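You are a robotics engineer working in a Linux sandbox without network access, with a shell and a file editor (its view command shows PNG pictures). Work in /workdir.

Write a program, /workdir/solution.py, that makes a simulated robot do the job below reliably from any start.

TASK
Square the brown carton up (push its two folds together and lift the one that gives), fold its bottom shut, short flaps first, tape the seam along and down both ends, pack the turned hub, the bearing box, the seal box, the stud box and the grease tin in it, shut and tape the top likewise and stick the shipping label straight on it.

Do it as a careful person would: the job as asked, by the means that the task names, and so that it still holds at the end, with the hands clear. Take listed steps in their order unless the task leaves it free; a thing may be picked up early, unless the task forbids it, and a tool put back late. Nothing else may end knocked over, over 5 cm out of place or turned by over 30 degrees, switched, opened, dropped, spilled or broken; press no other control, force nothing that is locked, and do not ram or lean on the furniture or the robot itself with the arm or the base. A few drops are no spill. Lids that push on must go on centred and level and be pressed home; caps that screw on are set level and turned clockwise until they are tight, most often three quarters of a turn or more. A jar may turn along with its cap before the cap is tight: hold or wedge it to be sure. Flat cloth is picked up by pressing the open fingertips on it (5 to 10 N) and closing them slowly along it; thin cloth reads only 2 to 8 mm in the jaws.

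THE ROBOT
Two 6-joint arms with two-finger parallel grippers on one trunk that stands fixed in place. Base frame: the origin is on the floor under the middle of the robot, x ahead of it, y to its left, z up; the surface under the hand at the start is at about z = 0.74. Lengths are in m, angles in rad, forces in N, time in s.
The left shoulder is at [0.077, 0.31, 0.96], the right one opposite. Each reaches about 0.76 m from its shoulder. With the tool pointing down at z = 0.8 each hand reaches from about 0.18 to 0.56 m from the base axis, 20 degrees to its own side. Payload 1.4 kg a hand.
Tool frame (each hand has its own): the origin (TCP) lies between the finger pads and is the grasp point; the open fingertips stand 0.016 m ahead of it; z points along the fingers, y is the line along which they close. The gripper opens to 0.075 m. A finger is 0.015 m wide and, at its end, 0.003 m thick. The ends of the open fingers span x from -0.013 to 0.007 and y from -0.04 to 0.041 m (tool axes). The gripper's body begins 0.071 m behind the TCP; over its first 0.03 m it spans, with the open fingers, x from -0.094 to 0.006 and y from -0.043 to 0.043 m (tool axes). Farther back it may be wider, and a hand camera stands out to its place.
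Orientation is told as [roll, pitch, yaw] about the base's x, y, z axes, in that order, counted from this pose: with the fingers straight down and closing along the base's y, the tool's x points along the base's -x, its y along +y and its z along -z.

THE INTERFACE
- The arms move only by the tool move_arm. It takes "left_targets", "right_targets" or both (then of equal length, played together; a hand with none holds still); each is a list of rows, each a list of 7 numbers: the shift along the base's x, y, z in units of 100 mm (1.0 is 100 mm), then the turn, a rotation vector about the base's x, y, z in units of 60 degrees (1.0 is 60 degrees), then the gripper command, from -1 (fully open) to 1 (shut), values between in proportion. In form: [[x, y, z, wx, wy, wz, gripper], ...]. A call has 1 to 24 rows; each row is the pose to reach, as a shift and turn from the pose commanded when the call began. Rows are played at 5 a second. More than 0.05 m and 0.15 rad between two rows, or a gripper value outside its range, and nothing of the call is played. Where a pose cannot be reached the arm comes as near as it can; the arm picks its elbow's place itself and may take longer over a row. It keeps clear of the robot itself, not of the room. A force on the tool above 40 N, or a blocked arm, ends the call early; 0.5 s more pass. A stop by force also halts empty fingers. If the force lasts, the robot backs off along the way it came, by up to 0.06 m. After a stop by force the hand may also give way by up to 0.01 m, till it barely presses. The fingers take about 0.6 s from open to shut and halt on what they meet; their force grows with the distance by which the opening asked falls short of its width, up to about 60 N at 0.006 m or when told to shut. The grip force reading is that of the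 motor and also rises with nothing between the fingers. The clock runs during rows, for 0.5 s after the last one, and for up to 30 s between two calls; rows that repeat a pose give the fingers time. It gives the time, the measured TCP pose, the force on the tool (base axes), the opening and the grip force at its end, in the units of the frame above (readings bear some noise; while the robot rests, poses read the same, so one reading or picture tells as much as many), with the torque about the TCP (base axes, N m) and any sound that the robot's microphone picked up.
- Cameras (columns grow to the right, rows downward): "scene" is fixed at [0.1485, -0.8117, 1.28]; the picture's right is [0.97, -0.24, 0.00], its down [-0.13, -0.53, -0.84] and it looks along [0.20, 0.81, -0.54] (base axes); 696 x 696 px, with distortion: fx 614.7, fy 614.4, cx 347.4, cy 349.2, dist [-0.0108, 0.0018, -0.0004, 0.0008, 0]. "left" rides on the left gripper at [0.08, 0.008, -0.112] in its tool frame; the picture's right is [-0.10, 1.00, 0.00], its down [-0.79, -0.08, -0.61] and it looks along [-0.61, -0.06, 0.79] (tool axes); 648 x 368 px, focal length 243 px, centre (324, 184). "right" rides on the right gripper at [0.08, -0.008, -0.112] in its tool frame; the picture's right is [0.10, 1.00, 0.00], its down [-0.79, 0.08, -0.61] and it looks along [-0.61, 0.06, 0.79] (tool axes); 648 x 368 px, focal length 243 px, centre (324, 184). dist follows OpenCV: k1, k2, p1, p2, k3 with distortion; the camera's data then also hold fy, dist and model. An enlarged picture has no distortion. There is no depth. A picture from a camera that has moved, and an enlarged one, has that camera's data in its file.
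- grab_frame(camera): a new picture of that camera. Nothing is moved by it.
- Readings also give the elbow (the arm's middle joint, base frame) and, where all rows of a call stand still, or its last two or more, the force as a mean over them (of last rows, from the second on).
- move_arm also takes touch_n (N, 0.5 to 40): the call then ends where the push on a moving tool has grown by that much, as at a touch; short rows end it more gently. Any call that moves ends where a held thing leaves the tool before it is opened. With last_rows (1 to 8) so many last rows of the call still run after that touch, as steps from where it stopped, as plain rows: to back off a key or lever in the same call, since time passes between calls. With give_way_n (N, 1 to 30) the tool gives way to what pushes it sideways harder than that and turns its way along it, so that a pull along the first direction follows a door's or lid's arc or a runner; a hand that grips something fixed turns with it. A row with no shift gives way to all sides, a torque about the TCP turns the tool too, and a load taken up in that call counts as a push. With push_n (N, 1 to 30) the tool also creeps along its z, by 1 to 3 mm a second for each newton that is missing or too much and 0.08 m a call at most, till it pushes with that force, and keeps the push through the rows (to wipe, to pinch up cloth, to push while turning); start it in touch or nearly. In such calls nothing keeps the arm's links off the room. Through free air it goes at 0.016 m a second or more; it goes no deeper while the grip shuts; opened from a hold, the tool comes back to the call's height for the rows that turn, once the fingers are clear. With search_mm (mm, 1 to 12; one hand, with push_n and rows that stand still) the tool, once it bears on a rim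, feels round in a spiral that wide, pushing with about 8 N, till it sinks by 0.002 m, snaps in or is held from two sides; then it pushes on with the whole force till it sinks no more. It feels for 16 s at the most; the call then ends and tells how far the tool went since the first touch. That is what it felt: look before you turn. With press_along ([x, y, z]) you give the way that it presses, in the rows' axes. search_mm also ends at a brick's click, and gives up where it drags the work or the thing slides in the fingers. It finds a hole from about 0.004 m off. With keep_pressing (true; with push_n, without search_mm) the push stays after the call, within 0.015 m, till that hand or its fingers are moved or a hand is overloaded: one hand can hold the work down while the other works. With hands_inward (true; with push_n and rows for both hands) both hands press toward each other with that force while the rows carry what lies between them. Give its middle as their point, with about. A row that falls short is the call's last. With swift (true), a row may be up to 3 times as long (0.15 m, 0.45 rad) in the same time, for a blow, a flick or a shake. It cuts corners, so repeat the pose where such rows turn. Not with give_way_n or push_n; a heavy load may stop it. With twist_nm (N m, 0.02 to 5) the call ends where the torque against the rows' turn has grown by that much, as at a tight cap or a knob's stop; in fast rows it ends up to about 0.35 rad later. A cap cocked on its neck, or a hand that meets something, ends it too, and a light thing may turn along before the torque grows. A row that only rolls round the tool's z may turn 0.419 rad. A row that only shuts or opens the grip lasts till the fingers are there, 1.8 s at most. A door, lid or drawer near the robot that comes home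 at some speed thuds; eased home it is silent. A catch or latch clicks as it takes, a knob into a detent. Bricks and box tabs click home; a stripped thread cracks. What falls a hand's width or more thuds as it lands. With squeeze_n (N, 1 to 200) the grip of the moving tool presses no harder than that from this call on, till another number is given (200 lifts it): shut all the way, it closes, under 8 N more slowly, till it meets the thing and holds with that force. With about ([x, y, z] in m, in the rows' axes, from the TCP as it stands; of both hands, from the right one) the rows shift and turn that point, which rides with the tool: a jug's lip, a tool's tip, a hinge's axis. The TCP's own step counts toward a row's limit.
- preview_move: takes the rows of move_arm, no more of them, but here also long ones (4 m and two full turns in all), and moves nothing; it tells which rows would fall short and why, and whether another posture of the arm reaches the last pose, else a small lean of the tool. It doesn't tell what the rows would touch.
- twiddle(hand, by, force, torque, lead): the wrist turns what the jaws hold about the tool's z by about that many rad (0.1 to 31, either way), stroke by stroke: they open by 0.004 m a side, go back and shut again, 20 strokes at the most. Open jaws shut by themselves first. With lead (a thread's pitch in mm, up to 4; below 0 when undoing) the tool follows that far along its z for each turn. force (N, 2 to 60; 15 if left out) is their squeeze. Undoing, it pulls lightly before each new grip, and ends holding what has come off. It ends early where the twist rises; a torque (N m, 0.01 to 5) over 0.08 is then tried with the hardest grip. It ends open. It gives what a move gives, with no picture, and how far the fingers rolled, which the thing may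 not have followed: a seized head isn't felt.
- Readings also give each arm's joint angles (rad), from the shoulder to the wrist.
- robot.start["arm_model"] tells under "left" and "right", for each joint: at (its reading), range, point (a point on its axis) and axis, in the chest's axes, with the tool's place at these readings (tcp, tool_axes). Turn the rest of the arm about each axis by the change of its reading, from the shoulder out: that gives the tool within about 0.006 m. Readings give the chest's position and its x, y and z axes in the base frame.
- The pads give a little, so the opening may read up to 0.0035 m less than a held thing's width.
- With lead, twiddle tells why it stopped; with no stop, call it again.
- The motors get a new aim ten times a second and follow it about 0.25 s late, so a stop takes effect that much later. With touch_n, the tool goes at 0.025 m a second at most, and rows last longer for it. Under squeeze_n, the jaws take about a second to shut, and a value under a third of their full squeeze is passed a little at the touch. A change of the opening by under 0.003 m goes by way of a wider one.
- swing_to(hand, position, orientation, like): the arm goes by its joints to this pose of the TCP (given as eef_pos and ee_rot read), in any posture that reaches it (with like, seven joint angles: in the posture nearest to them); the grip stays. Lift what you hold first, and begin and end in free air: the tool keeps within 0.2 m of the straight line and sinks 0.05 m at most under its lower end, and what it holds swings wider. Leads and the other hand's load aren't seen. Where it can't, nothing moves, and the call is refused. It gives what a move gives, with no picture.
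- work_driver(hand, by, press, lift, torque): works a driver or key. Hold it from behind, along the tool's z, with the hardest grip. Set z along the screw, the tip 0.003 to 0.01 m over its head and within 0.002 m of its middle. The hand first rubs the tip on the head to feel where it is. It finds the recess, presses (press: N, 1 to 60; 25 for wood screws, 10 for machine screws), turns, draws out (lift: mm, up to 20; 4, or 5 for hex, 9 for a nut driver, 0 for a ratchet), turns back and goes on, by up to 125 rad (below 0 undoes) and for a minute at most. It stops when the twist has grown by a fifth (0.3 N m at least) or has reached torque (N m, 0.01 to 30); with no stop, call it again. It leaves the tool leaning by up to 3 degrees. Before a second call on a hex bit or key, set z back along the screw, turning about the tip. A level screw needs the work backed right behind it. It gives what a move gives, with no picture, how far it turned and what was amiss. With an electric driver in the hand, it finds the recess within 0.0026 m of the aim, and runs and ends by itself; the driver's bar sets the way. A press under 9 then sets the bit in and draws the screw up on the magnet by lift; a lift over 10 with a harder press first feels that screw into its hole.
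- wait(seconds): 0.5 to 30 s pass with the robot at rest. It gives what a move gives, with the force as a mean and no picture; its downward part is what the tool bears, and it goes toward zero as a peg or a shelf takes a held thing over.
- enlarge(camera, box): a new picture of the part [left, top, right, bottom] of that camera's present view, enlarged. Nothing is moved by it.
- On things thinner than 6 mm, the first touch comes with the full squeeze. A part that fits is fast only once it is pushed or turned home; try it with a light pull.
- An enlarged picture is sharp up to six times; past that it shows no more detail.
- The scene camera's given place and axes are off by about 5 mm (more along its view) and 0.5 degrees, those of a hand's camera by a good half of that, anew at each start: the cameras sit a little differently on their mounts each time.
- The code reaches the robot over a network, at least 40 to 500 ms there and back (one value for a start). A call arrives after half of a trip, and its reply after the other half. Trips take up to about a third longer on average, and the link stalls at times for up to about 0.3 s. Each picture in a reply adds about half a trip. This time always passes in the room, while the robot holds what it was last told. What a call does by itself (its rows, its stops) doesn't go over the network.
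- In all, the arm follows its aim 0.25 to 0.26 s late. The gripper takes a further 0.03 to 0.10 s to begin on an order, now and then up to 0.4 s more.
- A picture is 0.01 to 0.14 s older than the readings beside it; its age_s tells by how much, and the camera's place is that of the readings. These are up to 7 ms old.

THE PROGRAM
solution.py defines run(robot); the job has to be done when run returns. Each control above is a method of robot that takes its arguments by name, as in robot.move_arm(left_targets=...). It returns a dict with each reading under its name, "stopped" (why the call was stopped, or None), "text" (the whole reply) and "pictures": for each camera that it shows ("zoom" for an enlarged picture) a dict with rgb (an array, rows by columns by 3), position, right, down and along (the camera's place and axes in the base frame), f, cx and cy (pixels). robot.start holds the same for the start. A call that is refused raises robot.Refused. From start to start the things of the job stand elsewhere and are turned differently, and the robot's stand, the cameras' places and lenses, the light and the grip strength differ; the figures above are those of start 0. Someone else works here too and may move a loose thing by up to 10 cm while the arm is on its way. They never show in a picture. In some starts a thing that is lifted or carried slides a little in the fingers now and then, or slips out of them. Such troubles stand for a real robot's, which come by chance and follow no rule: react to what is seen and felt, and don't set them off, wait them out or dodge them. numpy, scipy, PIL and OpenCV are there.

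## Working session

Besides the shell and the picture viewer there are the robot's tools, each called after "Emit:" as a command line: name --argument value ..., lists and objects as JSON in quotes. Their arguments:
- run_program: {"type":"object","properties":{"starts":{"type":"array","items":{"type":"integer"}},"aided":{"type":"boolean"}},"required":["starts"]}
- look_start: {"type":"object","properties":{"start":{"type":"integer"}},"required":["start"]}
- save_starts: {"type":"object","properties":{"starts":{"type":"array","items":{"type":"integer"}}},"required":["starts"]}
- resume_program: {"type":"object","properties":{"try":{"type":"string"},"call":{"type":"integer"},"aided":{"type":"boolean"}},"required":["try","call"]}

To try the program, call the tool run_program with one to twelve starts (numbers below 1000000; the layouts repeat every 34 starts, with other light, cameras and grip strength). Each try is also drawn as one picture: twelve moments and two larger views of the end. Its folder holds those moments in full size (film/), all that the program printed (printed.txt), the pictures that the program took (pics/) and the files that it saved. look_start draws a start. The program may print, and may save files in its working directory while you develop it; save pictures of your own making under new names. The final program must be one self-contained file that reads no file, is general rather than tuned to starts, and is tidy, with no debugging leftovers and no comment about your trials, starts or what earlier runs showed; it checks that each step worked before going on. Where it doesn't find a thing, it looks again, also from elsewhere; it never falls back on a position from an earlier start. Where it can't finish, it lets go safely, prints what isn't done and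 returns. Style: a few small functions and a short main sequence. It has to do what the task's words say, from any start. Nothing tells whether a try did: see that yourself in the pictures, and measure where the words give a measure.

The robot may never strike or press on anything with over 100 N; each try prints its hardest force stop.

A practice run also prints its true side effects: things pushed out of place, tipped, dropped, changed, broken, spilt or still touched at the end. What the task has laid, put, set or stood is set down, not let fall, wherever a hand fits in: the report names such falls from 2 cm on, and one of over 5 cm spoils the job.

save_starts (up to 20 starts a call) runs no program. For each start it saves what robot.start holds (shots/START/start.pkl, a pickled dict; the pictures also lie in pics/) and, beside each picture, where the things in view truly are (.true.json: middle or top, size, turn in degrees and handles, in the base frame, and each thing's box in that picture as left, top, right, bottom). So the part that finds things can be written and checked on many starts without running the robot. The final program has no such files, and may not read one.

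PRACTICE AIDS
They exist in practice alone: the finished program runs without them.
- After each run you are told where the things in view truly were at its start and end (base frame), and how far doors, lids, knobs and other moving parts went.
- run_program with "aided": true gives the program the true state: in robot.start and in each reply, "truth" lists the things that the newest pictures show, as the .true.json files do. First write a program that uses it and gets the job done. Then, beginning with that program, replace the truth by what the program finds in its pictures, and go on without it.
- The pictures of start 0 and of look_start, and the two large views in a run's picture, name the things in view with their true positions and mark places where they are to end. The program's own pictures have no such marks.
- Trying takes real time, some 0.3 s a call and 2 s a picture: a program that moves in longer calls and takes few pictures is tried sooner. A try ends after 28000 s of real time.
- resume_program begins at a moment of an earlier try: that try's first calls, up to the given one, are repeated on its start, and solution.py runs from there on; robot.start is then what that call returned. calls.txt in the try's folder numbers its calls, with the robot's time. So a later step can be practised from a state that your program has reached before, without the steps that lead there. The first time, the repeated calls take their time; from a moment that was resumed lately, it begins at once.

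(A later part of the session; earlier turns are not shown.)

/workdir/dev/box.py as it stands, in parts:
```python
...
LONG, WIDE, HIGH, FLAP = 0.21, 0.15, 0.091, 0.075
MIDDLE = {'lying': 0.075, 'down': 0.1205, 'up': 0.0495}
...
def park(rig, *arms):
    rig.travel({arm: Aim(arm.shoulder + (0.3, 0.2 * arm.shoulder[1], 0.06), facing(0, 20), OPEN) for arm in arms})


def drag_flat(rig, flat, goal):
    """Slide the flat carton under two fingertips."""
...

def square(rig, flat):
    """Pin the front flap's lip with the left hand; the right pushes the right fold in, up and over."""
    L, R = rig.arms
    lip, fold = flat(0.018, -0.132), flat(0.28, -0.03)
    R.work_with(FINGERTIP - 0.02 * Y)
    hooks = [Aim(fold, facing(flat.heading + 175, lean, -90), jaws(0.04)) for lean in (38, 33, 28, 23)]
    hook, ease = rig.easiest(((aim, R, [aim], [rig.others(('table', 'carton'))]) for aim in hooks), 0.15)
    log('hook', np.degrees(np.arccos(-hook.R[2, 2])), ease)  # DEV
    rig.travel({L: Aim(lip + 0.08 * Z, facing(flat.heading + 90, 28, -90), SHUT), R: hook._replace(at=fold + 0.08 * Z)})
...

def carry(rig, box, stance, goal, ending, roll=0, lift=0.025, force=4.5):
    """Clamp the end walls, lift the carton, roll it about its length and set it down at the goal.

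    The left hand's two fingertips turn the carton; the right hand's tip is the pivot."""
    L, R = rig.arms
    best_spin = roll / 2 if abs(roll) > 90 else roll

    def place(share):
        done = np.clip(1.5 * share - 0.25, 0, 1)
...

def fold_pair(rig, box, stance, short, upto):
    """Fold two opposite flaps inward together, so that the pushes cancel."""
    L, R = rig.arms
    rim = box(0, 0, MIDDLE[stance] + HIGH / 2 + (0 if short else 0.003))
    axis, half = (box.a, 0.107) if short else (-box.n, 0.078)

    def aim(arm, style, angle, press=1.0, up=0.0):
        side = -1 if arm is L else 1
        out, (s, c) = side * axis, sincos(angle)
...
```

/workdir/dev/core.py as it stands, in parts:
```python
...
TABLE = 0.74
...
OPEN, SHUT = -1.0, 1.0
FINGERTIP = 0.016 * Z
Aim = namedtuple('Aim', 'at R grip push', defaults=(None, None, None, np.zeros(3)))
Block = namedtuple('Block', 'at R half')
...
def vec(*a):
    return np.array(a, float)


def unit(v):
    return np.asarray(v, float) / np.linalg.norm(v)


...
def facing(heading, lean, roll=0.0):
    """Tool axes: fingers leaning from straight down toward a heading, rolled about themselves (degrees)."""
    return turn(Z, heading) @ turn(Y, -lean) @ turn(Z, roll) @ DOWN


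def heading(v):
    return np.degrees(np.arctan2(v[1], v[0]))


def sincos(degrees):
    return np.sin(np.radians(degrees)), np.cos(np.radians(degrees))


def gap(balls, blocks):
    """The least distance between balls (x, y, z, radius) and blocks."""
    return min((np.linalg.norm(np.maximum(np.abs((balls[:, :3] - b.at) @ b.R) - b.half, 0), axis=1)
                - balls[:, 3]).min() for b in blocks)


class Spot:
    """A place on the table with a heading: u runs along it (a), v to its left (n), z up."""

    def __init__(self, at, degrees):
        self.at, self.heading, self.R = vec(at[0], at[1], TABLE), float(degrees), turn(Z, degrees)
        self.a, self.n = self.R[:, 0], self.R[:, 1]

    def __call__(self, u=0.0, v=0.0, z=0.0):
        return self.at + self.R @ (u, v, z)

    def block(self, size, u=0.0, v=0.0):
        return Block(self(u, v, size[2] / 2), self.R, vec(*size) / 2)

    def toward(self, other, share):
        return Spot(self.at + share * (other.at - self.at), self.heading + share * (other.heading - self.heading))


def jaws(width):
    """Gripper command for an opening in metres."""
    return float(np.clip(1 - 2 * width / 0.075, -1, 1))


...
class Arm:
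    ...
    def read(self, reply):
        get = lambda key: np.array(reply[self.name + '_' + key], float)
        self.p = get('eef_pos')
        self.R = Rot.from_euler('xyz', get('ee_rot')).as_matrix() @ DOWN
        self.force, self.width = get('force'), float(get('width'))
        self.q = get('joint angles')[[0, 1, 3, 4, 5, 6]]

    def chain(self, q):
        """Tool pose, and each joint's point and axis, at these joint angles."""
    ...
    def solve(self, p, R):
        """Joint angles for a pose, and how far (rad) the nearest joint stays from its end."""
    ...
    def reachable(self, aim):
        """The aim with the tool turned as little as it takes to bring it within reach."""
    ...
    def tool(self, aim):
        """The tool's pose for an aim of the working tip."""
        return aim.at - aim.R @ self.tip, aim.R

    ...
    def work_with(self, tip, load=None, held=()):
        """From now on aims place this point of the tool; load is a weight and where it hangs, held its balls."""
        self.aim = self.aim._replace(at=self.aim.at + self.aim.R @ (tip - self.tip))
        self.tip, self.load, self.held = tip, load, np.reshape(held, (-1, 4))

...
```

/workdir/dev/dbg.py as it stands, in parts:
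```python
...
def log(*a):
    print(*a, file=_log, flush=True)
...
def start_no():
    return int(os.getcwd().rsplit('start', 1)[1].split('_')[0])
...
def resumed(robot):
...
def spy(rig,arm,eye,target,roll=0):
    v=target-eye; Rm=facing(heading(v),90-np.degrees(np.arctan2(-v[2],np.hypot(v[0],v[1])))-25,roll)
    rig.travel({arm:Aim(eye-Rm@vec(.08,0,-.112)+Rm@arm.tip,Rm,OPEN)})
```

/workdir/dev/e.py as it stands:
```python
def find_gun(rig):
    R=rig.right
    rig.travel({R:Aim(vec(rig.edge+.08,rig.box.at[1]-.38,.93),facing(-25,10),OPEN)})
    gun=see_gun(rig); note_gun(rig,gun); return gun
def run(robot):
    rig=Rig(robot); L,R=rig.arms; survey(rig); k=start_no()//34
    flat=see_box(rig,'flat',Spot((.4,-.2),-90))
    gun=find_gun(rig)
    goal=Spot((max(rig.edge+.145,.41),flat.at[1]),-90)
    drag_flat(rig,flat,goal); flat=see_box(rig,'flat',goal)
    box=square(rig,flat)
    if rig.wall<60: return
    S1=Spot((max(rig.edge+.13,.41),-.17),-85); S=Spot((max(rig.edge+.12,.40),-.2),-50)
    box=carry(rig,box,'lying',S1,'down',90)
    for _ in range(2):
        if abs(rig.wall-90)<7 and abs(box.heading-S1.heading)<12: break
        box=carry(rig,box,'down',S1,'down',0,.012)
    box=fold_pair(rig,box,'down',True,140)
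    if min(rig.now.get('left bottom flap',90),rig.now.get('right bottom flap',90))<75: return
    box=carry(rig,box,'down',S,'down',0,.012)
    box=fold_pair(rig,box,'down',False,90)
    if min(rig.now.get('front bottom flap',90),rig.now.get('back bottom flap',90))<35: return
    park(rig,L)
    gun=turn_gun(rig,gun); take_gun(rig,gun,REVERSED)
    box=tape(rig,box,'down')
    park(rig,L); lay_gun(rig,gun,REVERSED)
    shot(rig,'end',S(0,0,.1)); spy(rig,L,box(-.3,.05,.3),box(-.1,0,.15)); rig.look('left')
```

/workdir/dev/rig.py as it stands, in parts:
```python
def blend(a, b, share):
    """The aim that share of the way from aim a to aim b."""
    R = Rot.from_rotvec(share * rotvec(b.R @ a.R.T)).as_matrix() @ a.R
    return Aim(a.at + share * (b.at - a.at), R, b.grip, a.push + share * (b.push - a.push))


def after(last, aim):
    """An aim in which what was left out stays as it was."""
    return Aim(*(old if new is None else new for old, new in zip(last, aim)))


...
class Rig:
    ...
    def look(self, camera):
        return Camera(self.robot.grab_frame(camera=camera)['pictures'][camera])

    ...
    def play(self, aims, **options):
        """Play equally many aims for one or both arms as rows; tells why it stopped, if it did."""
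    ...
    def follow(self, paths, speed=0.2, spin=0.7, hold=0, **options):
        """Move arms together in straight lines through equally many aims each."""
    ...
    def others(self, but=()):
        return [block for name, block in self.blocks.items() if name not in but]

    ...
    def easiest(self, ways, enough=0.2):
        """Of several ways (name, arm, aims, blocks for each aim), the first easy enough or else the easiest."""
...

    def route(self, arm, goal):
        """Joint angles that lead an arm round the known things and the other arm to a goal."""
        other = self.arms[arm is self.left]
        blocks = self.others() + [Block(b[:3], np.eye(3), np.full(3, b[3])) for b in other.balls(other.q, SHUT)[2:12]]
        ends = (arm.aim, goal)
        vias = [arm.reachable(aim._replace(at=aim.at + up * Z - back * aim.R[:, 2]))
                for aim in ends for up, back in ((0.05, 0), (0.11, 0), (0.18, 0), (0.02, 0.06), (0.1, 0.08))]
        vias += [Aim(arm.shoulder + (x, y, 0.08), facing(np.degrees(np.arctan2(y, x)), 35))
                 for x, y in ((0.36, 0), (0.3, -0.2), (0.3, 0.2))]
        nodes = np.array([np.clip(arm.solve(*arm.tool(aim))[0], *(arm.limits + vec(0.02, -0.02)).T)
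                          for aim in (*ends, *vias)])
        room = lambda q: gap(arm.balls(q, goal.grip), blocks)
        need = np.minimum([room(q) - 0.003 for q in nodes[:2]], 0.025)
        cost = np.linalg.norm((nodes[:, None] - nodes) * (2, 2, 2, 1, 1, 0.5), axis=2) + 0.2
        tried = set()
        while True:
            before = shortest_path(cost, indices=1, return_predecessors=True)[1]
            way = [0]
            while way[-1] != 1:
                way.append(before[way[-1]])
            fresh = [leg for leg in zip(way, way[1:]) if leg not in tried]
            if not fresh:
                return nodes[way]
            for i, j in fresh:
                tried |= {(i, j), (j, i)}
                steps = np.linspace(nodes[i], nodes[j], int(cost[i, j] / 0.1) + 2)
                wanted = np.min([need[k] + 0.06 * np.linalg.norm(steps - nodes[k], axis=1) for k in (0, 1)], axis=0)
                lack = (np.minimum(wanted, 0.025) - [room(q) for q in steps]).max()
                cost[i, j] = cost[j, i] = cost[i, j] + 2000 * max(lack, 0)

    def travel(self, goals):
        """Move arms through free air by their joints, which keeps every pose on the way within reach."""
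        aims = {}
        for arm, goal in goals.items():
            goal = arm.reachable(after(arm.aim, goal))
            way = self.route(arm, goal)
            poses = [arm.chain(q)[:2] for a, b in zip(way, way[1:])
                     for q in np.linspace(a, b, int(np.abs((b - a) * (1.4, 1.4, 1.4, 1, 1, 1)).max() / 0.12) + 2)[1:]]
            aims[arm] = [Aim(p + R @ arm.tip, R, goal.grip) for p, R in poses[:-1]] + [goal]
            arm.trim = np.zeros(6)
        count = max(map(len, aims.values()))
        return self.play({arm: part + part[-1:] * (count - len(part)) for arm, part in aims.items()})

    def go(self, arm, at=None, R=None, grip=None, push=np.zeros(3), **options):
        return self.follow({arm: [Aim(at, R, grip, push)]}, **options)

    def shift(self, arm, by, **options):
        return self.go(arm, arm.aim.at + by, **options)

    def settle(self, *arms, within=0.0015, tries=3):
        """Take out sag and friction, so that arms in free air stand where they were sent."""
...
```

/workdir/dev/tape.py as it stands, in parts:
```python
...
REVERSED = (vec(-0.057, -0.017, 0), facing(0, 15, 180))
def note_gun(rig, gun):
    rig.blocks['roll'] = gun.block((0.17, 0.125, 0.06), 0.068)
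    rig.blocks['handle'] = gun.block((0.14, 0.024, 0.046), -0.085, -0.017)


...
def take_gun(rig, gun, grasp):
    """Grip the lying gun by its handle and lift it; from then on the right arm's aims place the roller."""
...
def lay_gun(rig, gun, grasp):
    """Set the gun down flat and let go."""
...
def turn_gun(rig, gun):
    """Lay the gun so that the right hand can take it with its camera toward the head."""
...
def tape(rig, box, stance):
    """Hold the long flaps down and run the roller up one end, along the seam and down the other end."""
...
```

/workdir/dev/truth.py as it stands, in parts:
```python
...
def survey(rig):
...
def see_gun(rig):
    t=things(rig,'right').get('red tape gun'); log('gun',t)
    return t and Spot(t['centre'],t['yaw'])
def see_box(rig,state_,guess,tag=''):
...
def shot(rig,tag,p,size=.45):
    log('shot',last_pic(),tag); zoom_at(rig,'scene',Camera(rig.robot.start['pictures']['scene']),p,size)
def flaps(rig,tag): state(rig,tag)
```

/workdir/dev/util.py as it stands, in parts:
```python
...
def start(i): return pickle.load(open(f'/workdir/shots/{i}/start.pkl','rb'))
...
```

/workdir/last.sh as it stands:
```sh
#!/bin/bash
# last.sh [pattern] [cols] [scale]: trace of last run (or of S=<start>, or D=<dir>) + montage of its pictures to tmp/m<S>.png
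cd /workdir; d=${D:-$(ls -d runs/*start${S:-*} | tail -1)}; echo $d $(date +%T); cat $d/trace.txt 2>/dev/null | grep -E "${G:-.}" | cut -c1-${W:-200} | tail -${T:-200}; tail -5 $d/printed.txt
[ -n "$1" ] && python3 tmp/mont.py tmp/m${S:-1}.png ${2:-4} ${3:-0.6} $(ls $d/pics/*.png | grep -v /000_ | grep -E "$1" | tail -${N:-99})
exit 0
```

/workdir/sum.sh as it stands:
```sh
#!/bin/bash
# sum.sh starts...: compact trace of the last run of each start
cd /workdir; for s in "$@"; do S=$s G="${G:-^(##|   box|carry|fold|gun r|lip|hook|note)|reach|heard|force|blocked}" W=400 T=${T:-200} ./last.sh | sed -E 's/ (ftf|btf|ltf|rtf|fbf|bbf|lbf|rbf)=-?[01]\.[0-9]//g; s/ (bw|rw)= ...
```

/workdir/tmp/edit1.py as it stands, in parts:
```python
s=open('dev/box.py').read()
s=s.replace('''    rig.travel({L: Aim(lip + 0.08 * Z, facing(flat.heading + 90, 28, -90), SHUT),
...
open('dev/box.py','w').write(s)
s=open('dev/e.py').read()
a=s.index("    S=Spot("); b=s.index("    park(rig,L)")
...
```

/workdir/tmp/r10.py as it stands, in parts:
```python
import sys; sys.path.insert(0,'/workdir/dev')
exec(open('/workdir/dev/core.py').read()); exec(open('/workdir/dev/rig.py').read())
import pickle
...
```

```bash
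cd /workdir
python3 - <<'E'
import re
s=open('dev/rig.py').read()
s=s.replace('''    def route(self, arm, goal):
        """Joint angles that lead an arm round the known things and the other arm to a goal."""
        other = self.arms[arm is self.left]
        blocks = self.others() + [Block(b[:3], np.eye(3), np.full(3, b[3])) for b in other.balls(other.q, SHUT)[2:12]]
''','''    def partner(self, arm, margin=0.0):
        """Blocks that fill the other arm."""
        other = self.arms[arm is self.left]
        points = other.chain(other.q)[2]
        balls = np.vstack([np.c_[np.linspace(points[1], points[2], 4)[:3], np.full(3, 0.04)],
                           other.balls(other.q, SHUT)[:len(other.held) + 17:2]])
        return [Block(ball[:3], np.eye(3), np.full(3, ball[3] + margin)) for ball in balls]

    def route(self, arm, goal, margin):
        """Joint angles that lead an arm round the known things and the other arm to a goal."""
        blocks = self.others() + self.partner(arm, margin)
''')
a=s.index('    def travel(self, goals):'); b=s.index('    def go(self')
s=s[:a]+'''    def travel(self, goals):
        """Move arms through free air, one after the other and by their joints, which keeps the way within reach."""
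        goals = {arm: arm.reachable(after(arm.aim, goal)) for arm, goal in goals.items()}
        crowded = lambda arm: -gap(arm.balls(arm.solve(*arm.tool(goals[arm]))[0], SHUT), self.partner(arm))
        for arm in sorted(goals, key=crowded):
            goal = goals[arm]
            for margin in (0.01, 0.04, 0.07):
                way = self.route(arm, goal, margin)
                poses = [arm.chain(q)[:2] for a, b in zip(way, way[1:])
                         for q in np.linspace(a, b, int(np.abs((b - a) * (1.4, 1.4, 1.4, 1, 1, 1)).max() / 0.13) + 2)[1:]]
                arm.trim = np.zeros(6)
                trouble = self.play({arm: [Aim(p + R @ arm.tip, R, goal.grip) for p, R in poses[:-1]] + [goal]})
                if not trouble or np.linalg.norm(arm.at - goal.at) < 0.02:
                    arm.aim = goal
                    break
            else:
                raise Stuck(f'the {arm.name} arm finds no way ({trouble})')

'''+s[b:]
s=s.replace('def blend(a, b, share):','''class Stuck(Exception):
    """A step that cannot be done."""


def blend(a, b, share):''')
open('dev/rig.py','w').write(s)

s=open('dev/core.py').read()
a=s.index('def gap(balls, blocks):'); b=s.index('class Spot:')
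s=s[:a]+'''def gap(balls, blocks):
    """The least distance between balls (x, y, z, radius) and blocks."""
    at, R, half = map(np.array, zip(*blocks))
    beyond = np.abs((balls[:, :3] - at[:, None]) @ R) - half[:, None]
    return float((np.linalg.norm(np.maximum(beyond, 0), axis=2) - balls[:, 3]).min())


'''+s[b:]
open('dev/core.py','w').write(s)

s=open('dev/box.py').read()
a=s.index('def square(rig, flat):'); b=s.index('def carry(')
s=s[:a]+'''def swing_open(rig, flat, wall):
    """Pin the lower flap with the left hand; the right pushes the right fold in and lifts it.

    Of a flat carton only a narrow lip can be pinned, so it is opened a little. Once it gapes, it is opened fully."""
    L, R = rig.arms
    gaping, a, n = wall > 6, flat.a, flat.n
    lip, hinge = flat(0.018, -0.132), flat(0.105, -0.03)
    arc = lambda angle, r: hinge + r * (sincos(angle)[0] * Z + sincos(angle)[1] * a)
    R.work_with(FINGERTIP - 0.02 * Y)
    fold = arc(max(wall - 25, 0), 0.175)
    hooks = [Aim(fold, facing(flat.heading + 175, lean, -90), jaws(0.04)) for lean in (38, 33, 28, 23)]
    pins = [Aim(lip + gaping * 0.02 * n, facing(flat.heading + 90 - off, lean, -90), SHUT)
            for lean in ((38, 34, 30) if gaping else (28, 24)) for off in ((15, 25, 35) if gaping else (0, 15, 25))]
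    hook, ease = rig.easiest(((aim, R, [aim], [rig.others(('table', 'carton'))]) for aim in hooks), 0.15)
    pin, ease2 = rig.easiest(((aim, L, [aim], [rig.others(('table', 'carton'))]) for aim in pins), 0.18)
    log('hook', np.degrees(np.arccos(-hook.R[2, 2])).round(), round(ease, 2), 'pin', np.degrees(np.arccos(-pin.R[2, 2])).round(), heading(pin.R[:, 2]).round(), round(ease2, 2))  # DEV
    rig.travel({L: pin._replace(at=lip + 0.06 * Z), R: hook._replace(at=fold + 0.07 * Z)})
    rig.follow({L: [Aim(lip + 0.02 * Z)], R: [Aim(fold + 0.02 * Z)]}, speed=0.1)
    rig.settle(L, R)
    if gaping:
        lip[2], hinge[2] = rig.floors
        rig.follow({L: [Aim(lip + 0.012 * Z), Aim(lip + 0.028 * n + 0.01 * Z)], R: [Aim(arc(max(wall - 25, 2), 0.175))] * 2}, speed=0.05)
        rig.settle(L, within=0.002)
        hold = lip + 0.03 * n + 0.002 * Z
        rig.go(L, hold, push=-14 * Z, speed=0.03, spin=0.15, hold=1)
    else:
        rig.follow({L: [Aim(lip, push=-2 * Z)], R: [Aim(fold, push=-2 * Z)]}, speed=0.03, hold=1)
        lip[2], hinge[2] = rig.floors = L.at[2], R.at[2]
        rig.follow({L: [Aim(lip + 0.02 * Z), Aim(lip + 0.005 * Z)], R: [Aim(arc(0, 0.175) + 0.025 * Z)] * 2}, speed=0.04)
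        rig.settle(L, within=0.001)
        hold = lip + 0.032 * n + 0.002 * Z
        rig.follow({L: [Aim(lip + 0.02 * n + 0.005 * Z), Aim(lip + 0.032 * n, push=n - 3 * Z), Aim(hold, push=n - 13 * Z)]},
                   speed=0.03, spin=0.15, hold=1)
    log('lip height', 1000 * (L.at[2] - lip[2]))  # DEV
    flat = see_box(rig, 'flat', flat)
    a, hinge = flat.a, flat(0.105, -0.03, hinge[2] - TABLE)
    inward = unit((L.at - arc(0, 0.15)) * (1, 1, 0))
    if gaping:
        steps = [(max(wall - 25, 2), 0.165, 0)] + [(angle, 0.139, 2) for angle in np.arange(max(wall - 10, 4), 66, 5)]
        steps += [(angle, 0.135, 3) for angle in range(70, 141, 10)]
        rig.follow({L: [Aim(hold, push=-14 * Z - 0.7 * push * inward) for _, _, push in steps],
                    R: [Aim(arc(angle, r), push=push * inward) for angle, r, push in steps]}, speed=0.06, hold=1)
        flaps(rig, 'max'); shot(rig, 'max', flat(0, 0, .05))  # DEV
        rig.robot.wait(seconds=5)
        back = [arc(angle, 0.135) for angle in range(130, 69, -10)] + [arc(60, 0.15), arc(60, 0.17), arc(60, 0.2)]
    else:
        rig.follow({R: [Aim(arc(0, 0.17) + 0.02 * Z), Aim(arc(0, 0.17), push=-Z),
                        Aim(arc(0, 0.143), push=3 * inward - Z)]}, speed=0.04, hold=1)
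        hinge = R.at - 0.148 * a
        rig.follow({R: [Aim(arc(angle, 0.145), push=2.5 * inward) for angle in range(5, 31, 5)]}, speed=0.03, hold=5)
        see_box(rig, 'flat', flat)  # DEV
        back = [arc(15, 0.148), arc(8, 0.165), arc(15, 0.18)]
    rig.follow({R: [Aim(at) for at in back], L: [Aim(hold, push=-13 * Z)] * len(back)}, speed=0.08)
    rig.follow({L: [Aim(L.at + 0.006 * Z - 0.003 * n), Aim(L.at + 0.015 * Z - 0.03 * n), Aim(L.at + 0.05 * Z - 0.04 * n)]}, speed=0.08)
    R.work_with(FINGERTIP)
    return see_box(rig, 'flat', flat)


def square(rig, flat):
    for _ in range(5):
        flat = swing_open(rig, flat, rig.wall)
        if rig.wall > 62:
            return see_box(rig, 'lying', flat)
    raise Stuck('the carton does not open')


'''+s[b:]
a=s.index('def fold_pair(')
s=s[:a]+'''def fold_pair(rig, box, stance, short, steps, dwell):
    """Fold two opposite flaps inward. A step gives each hand's flap angle, its lever on the flap and its force."""
    L, R = rig.arms
    rim = box(0, 0, MIDDLE[stance] + HIGH / 2 + (0 if short else 0.003))
    axis, half = (box.a, 0.107) if short else (-box.n, 0.078)

    def aim(arm, style, angle, lever=0.06, inward=0.0, down=0.0):
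        side = -1 if arm is L else 1
        out, (s, c) = side * axis, sincos(angle)
        aside = 0.008 * box.n if short else side * np.interp(angle, (45, 90), (0, 0.025)) * box.a
        lean = np.interp(angle, (0, 70), (style[1], 30 if short else 42))
        return Aim(rim + aside + half * out + lever * (c * Z - s * out),
                   facing(heading(-out) + style[0], lean, style[2]), SHUT, -inward * out - down * Z)

    near = rig.others('carton') + [box.block((LONG - 0.01, WIDE - 0.01, rim[2] - TABLE - 0.05))]
    offs = {(L, True): (0, 10), (R, True): (0, -10, -20, -30, -40), (L, False): (45, 55, 65), (R, False): (45, 55, 65, 35)}
    style = {}
    for k, arm in enumerate(rig.arms):
        styles = [(off, lean, roll) for off in offs[arm, short] for lean in (55, 45, 35) for roll in (0, -20, 20)]
        ways = ((s, arm, [aim(arm, s, *step[k][:2]) for step in steps[::3] + steps[-1:]], [near] * 99) for s in styles)
        style[arm], ease = rig.easiest(ways, 0.06)
        log('fold', arm.name, style[arm], '%.2f' % ease)  # DEV
    both = lambda steps, **how: rig.follow(
        {arm: [aim(arm, style[arm], *step[k]) for step in steps] for k, arm in enumerate(rig.arms)}, **how)
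    rig.travel({arm: aim(arm, style[arm], -18, 0.11) for arm in rig.arms})
    both(steps[:1], speed=0.12)
    rig.settle(L, R)
    for k in range(1, len(steps), 4):  # DEV
        both(steps[k:k + 4], speed=0.05, spin=0.3)
        flaps(rig, str(k))  # DEV
    rig.robot.wait(seconds=dwell)
    flaps(rig, 'max'); shot(rig, 'folded', rim, .35)  # DEV
    both([[(angle,)] * 2 for angle in np.linspace(steps[-1][0][0] - 15, 30, 4)] + [[(15, 0.1)] * 2], speed=0.1)
    return see_box(rig, stance, box)


def folding(angle, stiffness, lever=0.06):
    """A hand's part in a step: the force that a flap takes at this angle."""
    force = stiffness * min(0.15 + 0.0035 * angle, 0.42) / lever
    return angle, lever, force * sincos(angle)[1], force * sincos(angle)[0]


def fold_short(rig, box, stance, upto=140):
    """Both at once, so that the pushes cancel, and too far, as they spring back."""
    angles = [0, 15, 30, 45, *np.linspace(60, upto, 5)]
    return fold_pair(rig, box, stance, True, [[(-25,)] * 2] + [[folding(angle, 0.9)] * 2 for angle in angles], 6)


def fold_long(rig, box, stance):
    """The near one while the left hand backs the carton, then the far one while the right hand holds it down."""
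    steps = [[(-60, 0.03), (-25,)]]
    for angle in (0, 12, 25, 40, 55, 70, 80, 90):
        _, lever, inward, down = folding(angle, 1.3)
        steps.append([(0, 0.02, inward), (angle, lever, inward, down + 0.3 * inward)])
    steps += [[(-40, 0.025), (90, 0.055, 0, 14)], [(-15, 0.06), (90, 0.055, 0, 14)]]
    for angle in (0, 15, 30, 45, 60, 75, 90):
        far = folding(angle, 1.3)
        steps.append([far, (90, 0.055, 0.7 * far[2], 14)])
    return fold_pair(rig, box, stance, False, steps, 4)
'''
open('dev/box.py','w').write(s)
open('dev/e.py','w').write('''

def find_gun(rig):
    R=rig.right
    rig.travel({R:Aim(vec(rig.edge+.08,rig.box.at[1]-.38,.93),facing(-25,10),OPEN)})
    gun=see_gun(rig); note_gun(rig,gun); return gun
def run(robot):
    fresh=robot.start['time']<1
    rig=resumed(robot); L,R=rig.arms; survey(rig); k=start_no()//34
    S1=Spot((max(rig.edge+.13,.41),-.17),-85); S=Spot((max(rig.edge+.12,.40),-.2),-50)
    if fresh:
        flat=see_box(rig,'flat',Spot((.4,-.2),-90))
        gun=find_gun(rig)
        goal=Spot((max(rig.edge+.145,.41),flat.at[1]),-90)
        drag_flat(rig,flat,goal); flat=see_box(rig,'flat',goal)
        box=square(rig,flat)
        box=carry(rig,box,'lying',S1,'down',90)
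        for _ in range(2):
            if abs(rig.wall-90)<7 and abs(box.heading-S1.heading)<12: break
            box=carry(rig,box,'down',S1,'down',0,.012)
        box=fold_short(rig,box,'down')
        if min(rig.now.get('left bottom flap',90),rig.now.get('right bottom flap',90))<75: return
        box=carry(rig,box,'down',S,'down',0,.012)
    else:
        box=see_box(rig,'down',S); gun=find_gun(rig)
    box=fold_long(rig,box,'down')
    if min(rig.now.get('front bottom flap',90),rig.now.get('back bottom flap',90))<35: return
    park(rig,L)
    gun=turn_gun(rig,gun); take_gun(rig,gun,REVERSED)
    box=tape(rig,box,'down')
    park(rig,L); lay_gun(rig,gun,REVERSED)
    shot(rig,'end',S(0,0,.1)); spy(rig,L,box(-.3,.05,.3),box(-.1,0,.15)); rig.look('left')
''')
E
./mk.sh truth.py box.py tape.py e.py
```

```text
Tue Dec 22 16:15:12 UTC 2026
```

Emit:
run_program --starts '[59,7,35]' --aided true

```text
start 59: the program ran to its end; ended at 203 s after 110 calls; force stops 0; side effects: none; picture: runs/037_start59/film.png
truly, at the start (base frame, m): brown carton middle [0.458, -0.148, 0.742], turned -90.0 degrees; turned hub middle [0.463, 0.252, 0.755], turned 162.0 degrees; brown carton inside top [0.418, -0.148, 0.818], turned -90.0 degrees; bearing box middle [0.614, 0.219, 0.75], turned 138.0 degrees; seal box middle [0.363, 0.161, 0.751], turned 166.0 degrees; stud box middle [0.463, 0.052, 0.754], turned -57.0 degrees; grease tin middle [0.339, 0.003, 0.753], turned -130.0 degrees; shipping label middle [0.604, 0.104, 0.815], turned -95.0 degrees; brown carton back bottom flap middle [0.375, -0.299, 0.751], turned to 0.0 degrees (shut 90.0, open 0.0); brown carton front bottom flap middle [0.374, -0.149, 0.742], turned to 0.0 degrees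 (shut 90.0, open 0.0); brown carton left bottom flap middle [0.377, -0.118, 0.748], turned to 0.0 degrees (shut 90.0, open 0.0); brown carton back wall middle [0.459, -0.298, 0.751], turned to 178.0 degrees (shut 90.0, open 0.0); brown carton right bottom flap middle [0.379, -0.329, 0.744], turned to -0.0 degrees (shut 90.0, open 0.0); brown carton left wall middle [0.457, -0.118, 0.748], turned to 2.0 degrees (shut 90.0, open 0.0); brown carton right wall middle [0.459, -0.328, 0.744], turned to 2.0 degrees (shut 90.0, open 0.0); brown carton back top flap middle [0.542, -0.297, 0.751], turned to 0.0 degrees (shut 90.0, open 0.0)
truly, at the end (base frame, m): brown carton middle [0.384, -0.302, 0.861], turned -32.0 degrees; turned hub middle [0.463, 0.252, 0.755], turned 162.0 degrees; brown carton inside top [0.424, -0.236, 0.901], turned -32.0 degrees; bearing box middle [0.614, 0.219, 0.75], turned 138.0 degrees; seal box middle [0.363, 0.161, 0.751], turned 166.0 degrees; stud box middle [0.463, 0.052, 0.754], turned -57.0 degrees; grease tin middle [0.339, 0.003, 0.753], turned -130.0 degrees; shipping label middle [0.604, 0.104, 0.815], turned -95.0 degrees; brown carton back bottom flap middle [0.467, -0.18, 0.945], turned to 10.4 degrees (shut 90.0, open 0.0); brown carton front bottom flap middle [0.4, -0.276, 0.93], turned to 53.2 degrees (shut 90.0, open 0.0); brown carton left bottom flap middle [0.368, -0.203, 0.903], turned to 89.6 degrees (shut 90.0, open 0.0); brown carton right bottom flap middle [0.487, -0.273, 0.903], turned to 89.8 degrees (shut 90.0, open 0.0); brown carton back wall middle [0.47, -0.175, 0.861], turned to 92.6 degrees (shut 90.0, open 0.0); brown carton left wall middle [0.336, -0.182, 0.861], turned to 87.4 degrees (shut 90.0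, open 0.0); brown carton right wall middle [0.518, -0.294, 0.861], turned to 87.4 degrees (shut 90.0, open 0.0); brown carton back top flap middle [0.471, -0.174, 0.778], turned to -1.0 degrees (shut 90.0, open 0.0)
truly, parts that move: brown carton back bottom flap turns from 90 (shut) to 0 (open) degrees: 0 at the start, 0 to 22.7 on the way, 10.4 at the end; brown carton front bottom flap turns from 90 (shut) to 0 (open) degrees: 0 at the start, -0.1 to 90.3 on the way, 53.2 at the end; brown carton left bottom flap turns from 90 (shut) to 0 (open) degrees: 0 at the start, 0 to 152.8 on the way, 89.6 at the end; brown carton back wall turns from 90 (shut) to 0 (open) degrees: 178 at the start, 45 to 178 on the way, 92.6 at the end; brown carton right bottom flap turns from 90 (shut) to 0 (open) degrees: -0 at the start, -0 to 149.2 on the way, 89.8 at the end; brown carton left wall turns from 90 (shut) to 0 (open) degrees: 2 at the start, 2 to 135 on the way, 87.4 at the end; brown carton right wall turns from 90 (shut) to 0 (open) degrees: 2 at the start, 2 to 135 on the way, 87.4 at the end; brown carton back top flap turns from 90 (shut) to 0 (open) degrees: 0 at the start, -7.5 to 1.1 on the way, -1 at the end

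start 7: the program ran to its end; ended at 208 s after 129 calls; force stops 0; side effects: none; picture: runs/037_start7/film.png
truly, at the start (base frame, m): brown carton middle [0.45, -0.125, 0.742], turned -90.0 degrees; turned hub middle [0.49, 0.199, 0.755], turned 74.0 degrees; brown carton inside top [0.41, -0.125, 0.818], turned -90.0 degrees; bearing box middle [0.346, 0.024, 0.75], turned 169.0 degrees; seal box middle [0.321, 0.172, 0.751], turned 34.0 degrees; stud box middle [0.478, 0.04, 0.754], turned -144.0 degrees; grease tin middle [0.338, 0.253, 0.753], turned -25.0 degrees; shipping label middle [0.568, 0.11, 0.815], turned -90.0 degrees; brown carton left bottom flap middle [0.37, -0.095, 0.748], turned to 0.0 degrees (shut 90.0, open 0.0); brown carton front bottom flap middle [0.366, -0.125, 0.742], turned to 0.0 degrees (shut 90.0, open 0.0); brown carton left wall middle [0.45, -0.095, 0.748], turned to 2.0 degrees (shut 90.0, open 0.0); brown carton back bottom flap middle [0.366, -0.275, 0.751], turned to 0.0 degrees (shut 90.0, open 0.0); brown carton right bottom flap middle [0.37, -0.305, 0.744], turned to -0.0 degrees (shut 90.0, open 0.0); brown carton back wall middle [0.45, -0.275, 0.751], turned to 178.0 degrees (shut 90.0, open 0.0); brown carton left top flap middle [0.53, -0.095, 0.748], turned to 0.0 degrees (shut 90.0, open 0.0); brown carton front top flap middle [0.534, -0.125, 0.742], turned to 0.0 degrees (shut 90.0, open 0.0)
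truly, at the end (base frame, m): brown carton middle [0.357, -0.245, 0.742], turned -49.0 degrees; turned hub middle [0.49, 0.199, 0.755], turned 74.0 degrees; brown carton inside top [0.327, -0.271, 0.818], turned -49.0 degrees; bearing box middle [0.346, 0.024, 0.75], turned 169.0 degrees; seal box middle [0.321, 0.172, 0.751], turned 34.0 degrees; stud box middle [0.47, 0.021, 0.754], turned -157.0 degrees; grease tin middle [0.338, 0.253, 0.753], turned -25.0 degrees; shipping label middle [0.568, 0.11, 0.815], turned -90.0 degrees; brown carton back wall middle [0.375, -0.266, 0.893], turned to 100.5 degrees (shut 90.0, open 0.0); brown carton back top flap middle [0.437, -0.212, 0.882], turned to 17.1 degrees (shut 90.0, open 0.0); brown carton back bottom flap middle [0.311, -0.32, 0.893], turned to 0.1 degrees (shut 90.0, open 0.0); brown carton left top flap middle [0.358, -0.123, 0.818], turned to 1.5 degrees (shut 90.0, open 0.0); brown carton left wall middle [0.297, -0.174, 0.818], turned to 79.5 degrees (shut 90.0, open 0.0); brown carton right wall middle [0.435, -0.337, 0.817], turned to 79.5 degrees (shut 90.0, open 0.0); brown carton right top flap middle [0.497, -0.285, 0.817], turned to -1.5 degrees (shut 90.0, open 0.0); brown carton left bottom flap middle [0.236, -0.227, 0.818], turned to 0.4 degrees (shut 90.0, open 0.0)
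truly, parts that move: brown carton left bottom flap turns from 90 (shut) to 0 (open) degrees: 0 at the start, 0 to 0.4 on the way, 0.4 at the end; brown carton front bottom flap turns from 90 (shut) to 0 (open) degrees: 0 at the start, -0.1 to 0 on the way, -0.1 at the end; brown carton left wall turns from 90 (shut) to 0 (open) degrees: 2 at the start, 2 to 96.5 on the way, 79.5 at the end; brown carton back bottom flap turns from 90 (shut) to 0 (open) degrees: 0 at the start, 0 to 0.1 on the way, 0.1 at the end; brown carton right bottom flap turns from 90 (shut) to 0 (open) degrees: -0 at the start, -0 to -0 on the way, 0 at the end; brown carton back wall turns from 90 (shut) to 0 (open) degrees: 178 at the start, 45 to 178 on the way, 100.5 at the end; brown carton left top flap turns from 90 (shut) to 0 (open) degrees: 0 at the start, -1.5 to 5 on the way, 1.5 at the end; brown carton front top flap turns from 90 (shut) to 0 (open) degrees: 0 at the start, 0 to 5.2 on the way, 2.9 at the end

start 35: the program crashed; ended at 85 s after 53 calls; force stops 0; side effects: none; picture: runs/037_start35/film.png
truly, at the start (base frame, m): brown carton middle [0.422, -0.204, 0.742], turned -124.0 degrees; turned hub middle [0.276, 0.132, 0.755], turned -112.0 degrees; brown carton inside top [0.389, -0.181, 0.818], turned -124.0 degrees; bearing box middle [0.42, 0.119, 0.75], turned -180.0 degrees; seal box middle [0.285, 0.216, 0.751], turned 161.0 degrees; stud box middle [0.367, 0.0, 0.754], turned -52.0 degrees; grease tin middle [0.547, 0.185, 0.753], turned 9.0 degrees; shipping label middle [0.553, 0.052, 0.815], turned -78.0 degrees; brown carton left bottom flap middle [0.373, -0.134, 0.748], turned to 0.0 degrees (shut 90.0, open 0.0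); brown carton front bottom flap middle [0.352, -0.157, 0.742], turned to 0.0 degrees (shut 90.0, open 0.0); brown carton left wall middle [0.439, -0.179, 0.748], turned to 2.0 degrees (shut 90.0, open 0.0); brown carton back bottom flap middle [0.268, -0.281, 0.751], turned to 0.0 degrees (shut 90.0, open 0.0); brown carton back wall middle [0.338, -0.328, 0.751], turned to 178.0 degrees (shut 90.0, open 0.0); brown carton left top flap middle [0.505, -0.224, 0.748], turned to 0.0 degrees (shut 90.0, open 0.0); brown carton front top flap middle [0.491, -0.251, 0.742], turned to 0.0 degrees (shut 90.0, open 0.0); brown carton right bottom flap middle [0.255, -0.308, 0.744], turned to -0.0 degrees (shut 90.0, open 0.0)
truly, at the end (base frame, m): brown carton middle [0.419, -0.204, 0.742], turned -96.0 degrees; turned hub middle [0.276, 0.132, 0.755], turned -112.0 degrees; brown carton inside top [0.38, -0.2, 0.819], turned -96.0 degrees; bearing box middle [0.42, 0.119, 0.75], turned -180.0 degrees; seal box middle [0.285, 0.216, 0.751], turned 161.0 degrees; stud box middle [0.367, 0.0, 0.754], turned -52.0 degrees; grease tin middle [0.547, 0.185, 0.753], turned 9.0 degrees; shipping label middle [0.553, 0.052, 0.815], turned -78.0 degrees; brown carton front bottom flap middle [0.336, -0.195, 0.742], turned to -0.1 degrees (shut 90.0, open 0.0); brown carton left bottom flap middle [0.343, -0.165, 0.755], turned to 0.4 degrees (shut 90.0, open 0.0); brown carton right wall middle [0.399, -0.383, 0.751], turned to 7.1 degrees (shut 90.0, open 0.0); brown carton right bottom flap middle [0.32, -0.374, 0.751], turned to -0.0 degrees (shut 90.0, open 0.0); brown carton back wall middle [0.403, -0.352, 0.764], turned to 172.9 degrees (shut 90.0, open 0.0); red tape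 gun middle [0.459, -0.573, 0.769], turned 43.0 degrees; brown carton back bottom flap middle [0.319, -0.343, 0.764], turned to 0.0 degrees (shut 90.0, open 0.0); brown carton right top flap middle [0.479, -0.392, 0.751], turned to -0.0 degrees (shut 90.0, open 0.0)
truly, parts that move: brown carton left bottom flap turns from 90 (shut) to 0 (open) degrees: 0 at the start, 0 to 0.4 on the way, 0.4 at the end; brown carton front bottom flap turns from 90 (shut) to 0 (open) degrees: 0 at the start, -0.1 to 0.2 on the way, -0.1 at the end; brown carton left wall turns from 90 (shut) to 0 (open) degrees: 2 at the start, 2 to 27.9 on the way, 7.1 at the end; brown carton back bottom flap turns from 90 (shut) to 0 (open) degrees: 0 at the start, 0 to 0 on the way, 0 at the end; brown carton back wall turns from 90 (shut) to 0 (open) degrees: 178 at the start, 152.1 to 178 on the way, 172.9 at the end; brown carton left top flap turns from 90 (shut) to 0 (open) degrees: 0 at the start, 0 to 0 on the way, 0 at the end; brown carton front top flap turns from 90 (shut) to 0 (open) degrees: 0 at the start, 0 to 0.1 on the way, 0.1 at the end; brown carton right bottom flap turns from 90 (shut) to 0 (open) degrees: -0 at the start, -0 to -0 on the way, -0 at the end
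Traceback (most recent call last):
  File "solution.py", line 853, in run
    box=square(rig,flat)
  File "solution.py", line 607, in square
    flat = swing_open(rig, flat, rig.wall)
  File "solution.py", line 563, in swing_open
    rig.travel({L: pin._replace(at=lip + 0.06 * Z), R: hook._replace(at=fold + 0.07 * Z)})
    ~~~~~~~~~~^^^^^^^^^^^^^^^^^^^^^^^^^^^^^^^^^^^^^^^^^^^^^^^^^^^^^^^^^^^^^^^^^^^^^^^^^^^^
  File "solution.py", line 391, in travel
    raise Stuck(f'the {arm.name} arm finds no way ({trouble})')
<run_path>.Stuck: the left arm finds no way (out of reach)
```

```bash
cd /workdir; ./sum.sh 59 7 35
```

```text
runs/037_start59 16:19:02
## 004 flat z0.742 tilt 0 lw=2.0 | box [ 0.458 -0.148] -90.0 off [-52.  58.] 0
## 017 flat z0.742 tilt 0 lw=2.0 | box [ 0.462 -0.149] -90.0 off [ 1. -3.] 0
hook 23.0 0.14 pin 28.0 -15.0 0.18
lip height 0.5579766690431143
## 030 flat z0.742 tilt 0 lw=2.0 | box [ 0.477 -0.154] -92.0 off [ 5. 15.] -2
## 034 flat z0.742 tilt 0 lw=27.6 | box [ 0.477 -0.154] -92.0 off [0. 0.] 0
## 038 flat z0.742 tilt 0 | box [ 0.477 -0.154] -92.0 off [0. 0.] 0
hook 23.0 0.13 pin 38.0 -17.0 0.18
lip height 0.49958953338169465
## 046 flat z0.742 tilt 0 lw=6.1 | box [ 0.492 -0.158] -95.0 off [ 3. 15.] -3
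## 051 max z0.742 tilt 0 lw=135.0
## 058 flat z0.742 tilt 0 lw=70.4 | box [ 0.491 -0.157] -95.0 off [-1. -1.] 0
## 059 lying z0.742 tilt 0 lw=70.4 | box [ 0.493 -0.132] -95.0 off [-25.   0.] 0
carry left (55, 40) 0.16
carry right (75.0, 60, -45) 0.20
## 077 down z0.861 tilt 90 lw=95.4 | box [ 0.453 -0.184] -88.0 off [15.  2.] -3
fold left (10, 55, -20) -0.21
fold right (-10, 35, 0) 0.06
## 085 1 z0.861 tilt 90 lbf=50.5 lw=92.1 rbf=42.9
## 087 5 z0.861 tilt 90 lbf=152.8 lw=91.7 rbf=135.9
## 089 9 z0.861 tilt 90 lbf=149.3 lw=90.8 rbf=149.1
## 091 max z0.861 tilt 90 lbf=149.3 lw=90.7 rbf=148.9
## 094 down z0.861 tilt 90 lbf=88.9 lw=90.3 rbf=89.4 | box [ 0.454 -0.179] -88.0 off [-5.  1.] 0
carry left (65, 0) 0.20
carry right (81.0, 50, -45) 0.09
## 109 down z0.861 tilt 90 lbf=88.7 lw=91.5 rbf=89.2 | box [ 0.447 -0.203] -51.0 off [7. 4.] -1
fold left (65, 55, -20) 0.06
fold right (45, 55, 0) 0.06
## 118 1 z0.861 tilt 90 bbf=9.4 fbf=39.8 lbf=88.7 lw=87.5 rbf=89.2
## 120 5 z0.861 tilt 90 bbf=2.7 fbf=90.3 ftf=2.1 lbf=90.1 lw=89.2 rbf=90.2
## 122 9 z0.861 tilt 90 bbf=9.0 fbf=90.3 lbf=90.1 lw=89.2 rbf=90.2
## 124 13 z0.86 tilt 90 bbf=22.1 btf=-7.2 fbf=90.3 ftf=10.1 lbf=90.1 lw=89.3 rbf=90.2
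## 126 17 z0.86 tilt 90 bbf=22.7 btf=-7.5 fbf=90.3 ftf=10.4 lbf=90.1 lw=89.3 rbf=90.2
## 128 max z0.86 tilt 90 bbf=22.7 btf=-7.5 fbf=90.3 ftf=10.4 lbf=90.1 lw=89.3 rbf=90.2
## 131 down z0.861 tilt 90 bbf=10.4 fbf=53.2 lbf=89.6 lw=87.4 rbf=89.8 | box [ 0.42  -0.238] -32.0 off [ 10. -43.] 19

runs/037_start7 16:19:02
## 004 flat z0.742 tilt 0 lw=2.0 | box [ 0.45  -0.125] -90.0 off [-75.  50.] 0
## 016 flat z0.742 tilt 0 lw=2.0 | box [ 0.45  -0.126] -90.0 off [1. 9.] 0
hook 23.0 0.09 pin 28.0 0.0 0.18
lip height -0.12013324941451131
## 030 flat z0.742 tilt 0 lw=2.0 | box [ 0.471 -0.132] -95.0 off [ 6. 21.] -5
## 034 flat z0.742 tilt 0 lw=27.4 | box [ 0.471 -0.132] -95.0 off [0. 0.] 0
## 037 flat z0.742 tilt 0 | box [ 0.471 -0.132] -95.0 off [0. 0.] 0
hook 23.0 0.03 pin 38.0 -20.0 0.18
lip height 1.6085716624834046
## 048 flat z0.742 tilt 0 lw=6.4 | box [ 0.488 -0.14 ] -98.0 off [ 6. 18.] -3
## 052 max z0.742 tilt 0
## 059 flat z0.742 tilt 0 lw=77.4 | box [ 0.489 -0.139] -97.0 off [-1.  1.] 1
## 060 lying z0.742 tilt 0 lw=77.4 | box [ 0.491 -0.123] -97.0 off [-16.  -0.] 0
carry left (75, 90) -0.05
carry right (74.0, 60, -45) 0.20
## 081 down z0.742 tilt 0 lw=79.9 | box [ 0.489 -0.132] -83.0 off [-32.  66.] 2
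carry left (65, 0) 0.20
carry right (81.0, 60, -45) 0.20
## 097 down z0.742 tilt 0 lw=90.2 | box [ 0.428 -0.172] -82.0 off [2. 2.] 3
fold left (0, 55, 0) 0.06
fold right (-20, 55, 0) 0.06
## 104 1 z0.742 tilt 0 lw=90.2
## 106 5 z0.745 tilt 5 btf=31.4 ftf=4.8 lw=94.8
## 108 9 z0.746 tilt 5 btf=34.1 ftf=5.2 lw=96.5 rtf=-7.3
## 110 max z0.746 tilt 5 btf=34.1 ftf=5.2 lw=96.5 rtf=-7.3
## 113 down z0.742 tilt 0 btf=17.3 lw=90.2 | box [ 0.382 -0.177] -79.0 off [ -1. -46.] 3
carry left (65, 0) 0.20
carry right (70.5, 70, -45) 0.12
## 128 down z0.742 tilt 0 btf=17.1 lw=86.6 | box [ 0.411 -0.194] -50.0 off [-7.  0.] 0
fold left (45, 55, -20) 0.06
fold right (45, 55, 0) 0.06
## 138 1 z0.742 tilt 0 btf=17.1 lw=86.6
## 140 5 z0.742 tilt 0 btf=17.1 lw=85.3
## 142 9 z0.744 tilt 3 btf=17.1 lw=79.8
## 144 13 z0.744 tilt 3 btf=21.6 ftf=3.3 lw=79.5
## 146 17 z0.744 tilt 3 btf=27.8 ftf=2.9 lw=79.2 rtf=-2.7
## 148 max z0.744 tilt 3 btf=27.6 ftf=2.9 lw=79.1 rtf=-2.7
## 151 down z0.742 tilt 0 btf=17.1 lw=79.5 | box [ 0.403 -0.187] -49.0 off [-11.  -2.] 1

runs/037_start35 16:19:02
## 004 flat z0.742 tilt 0 lw=2.0 | box [ 0.422 -0.204] -124.0 off [ 4. 22.] -34
## 018 flat z0.742 tilt 0 lw=2.0 | box [ 0.409 -0.202] -94.0 off [-2. -1.] -4
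hook 33.0 0.15 pin 24.0 -19.0 0.18
lip height -0.32877796328067976
## 032 flat z0.742 tilt 0 lw=2.0 | box [ 0.419 -0.206] -97.0 off [ 3. 10.] -3
## 036 flat z0.742 tilt 0 lw=27.9 | box [ 0.42  -0.205] -96.0 off [-1.  1.] 1
L t55 at 268,-212,764 e 8,-2,-31 d 0,1,0 F 1,-2,0 w0.1  left row 9 (row 9: the arm would meet the robot's body; short by 0.004 m and 0.0 rad)
## 039 flat z0.742 tilt 0 lw=7.1 | box [ 0.419 -0.204] -96.0 off [-2. -0.] 1
hook 33.0 0.15 pin 34.0 -41.0 0.18
L t65 at 287,-203,806 e 1,5,46 d 0,0,1 F -1,0,0 w0.1  left row 1 (row 1: the arm would meet the robot's body; short by 0.013 m and 0.0 rad)
R t65 at 361,-481,797 e 1,-1,37 d 0,0,0 F 0,0,0 w40.3  left row 1 (row 1: the arm would meet the robot's body; short by 0.013 m and 0.0 rad)
L t67 at 287,-204,806 e -27,8,51 d 0,0,0 F 0,2,0 w0.1  left row 1 (row 1: the arm would meet the robot's body; short by 0.01 m and 0.0 rad)
R t67 at 359,-478,760 e -1,1,8 d 0,0,0 F -1,0,-1 w40.3  left row 1 (row 1: the arm would meet the robot's body; short by 0.01 m and 0.0 rad)
L t68 at 287,-204,806 e -28,7,57 d 0,0,0 F 0,1,1 w0.1  left row 1 (row 1: the arm would meet the robot's body; short by 0.006 m and 0.017 ra
lip height 61.110344202639276
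## 050 flat z0.742 tilt 0 lw=7.1 | box [ 0.419 -0.204] -96.0 off [0. 0.] 0
L t70 at 287,-204,806 e -29,8,59 d 0,0,0 F 0,1,-1 w0.1  left row 1 (row 1: the arm would meet the robot's body; short by 0.011 m and 0.017 ra
R t70 at 360,-479,760 e -5,-45,-36 d 0,0,0 F -1,-1,0 w40.3  left row 1 (row 1: the arm would meet the robot's body; short by 0.011 m and 0.017 ra
## 052 max z0.742 tilt 0 lw=7.1
R t76 at 360,-464,758 e -16,-135,-120 d 0,1,0 F 2,-3,-1 w40.3  left row 1 (row 1: the arm would meet the robot's body; short by 0.01 m and 0.017 rad
L t76 at 287,-204,806 e -29,7,59 d 0,0,0 F 0,1,1 w0.1  left row 1 (row 1: the arm would meet the robot's body; short by 0.01 m and 0.017 rad
## 058 flat z0.742 tilt 0 | box [ 0.419 -0.204] -96.0 off [0. 0.] 0
hook 33.0 0.15 pin 34.0 -41.0 0.18
R t80 at 358,-596,757 e -2,-117,-53 d 0,-2,-1 F 3,-3,7 w39.6  right row 5 (row 5: joint 4 at its end (1 is at the shoulder); short by 0.019 m and 0.
L t83 at 275,-208,817 e -11,0,17 d -1,0,0 F 1,0,1 w0.1  left row 2 (row 2: the arm would meet the robot's body; short by 0.019 m and 0.0 rad)
L t84 at 275,-208,817 e -11,0,17 d -1,0,0 F 0,0,0 w0.1  left row 1 (row 1: the arm would meet the robot's body; short by 0.02 m and 0.017 rad
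L t85 at 275,-208,817 e -11,0,17 d -1,0,0 F 0,0,0 w0.1  left row 1 (row 1: the arm would meet the robot's body; short by 0.021 m and 0.017 ra
    rig.travel({L: pin._replace(at=lip + 0.06 * Z), R: hook._replace(at=fold + 0.07 * Z)})
    ~~~~~~~~~~^^^^^^^^^^^^^^^^^^^^^^^^^^^^^^^^^^^^^^^^^^^^^^^^^^^^^^^^^^^^^^^^^^^^^^^^^^^^
  File "solution.py", line 391, in travel
    raise Stuck(f'the {arm.name} arm finds no way ({trouble})')
<run_path>.Stuck: the left arm finds no way (out of reach)
```

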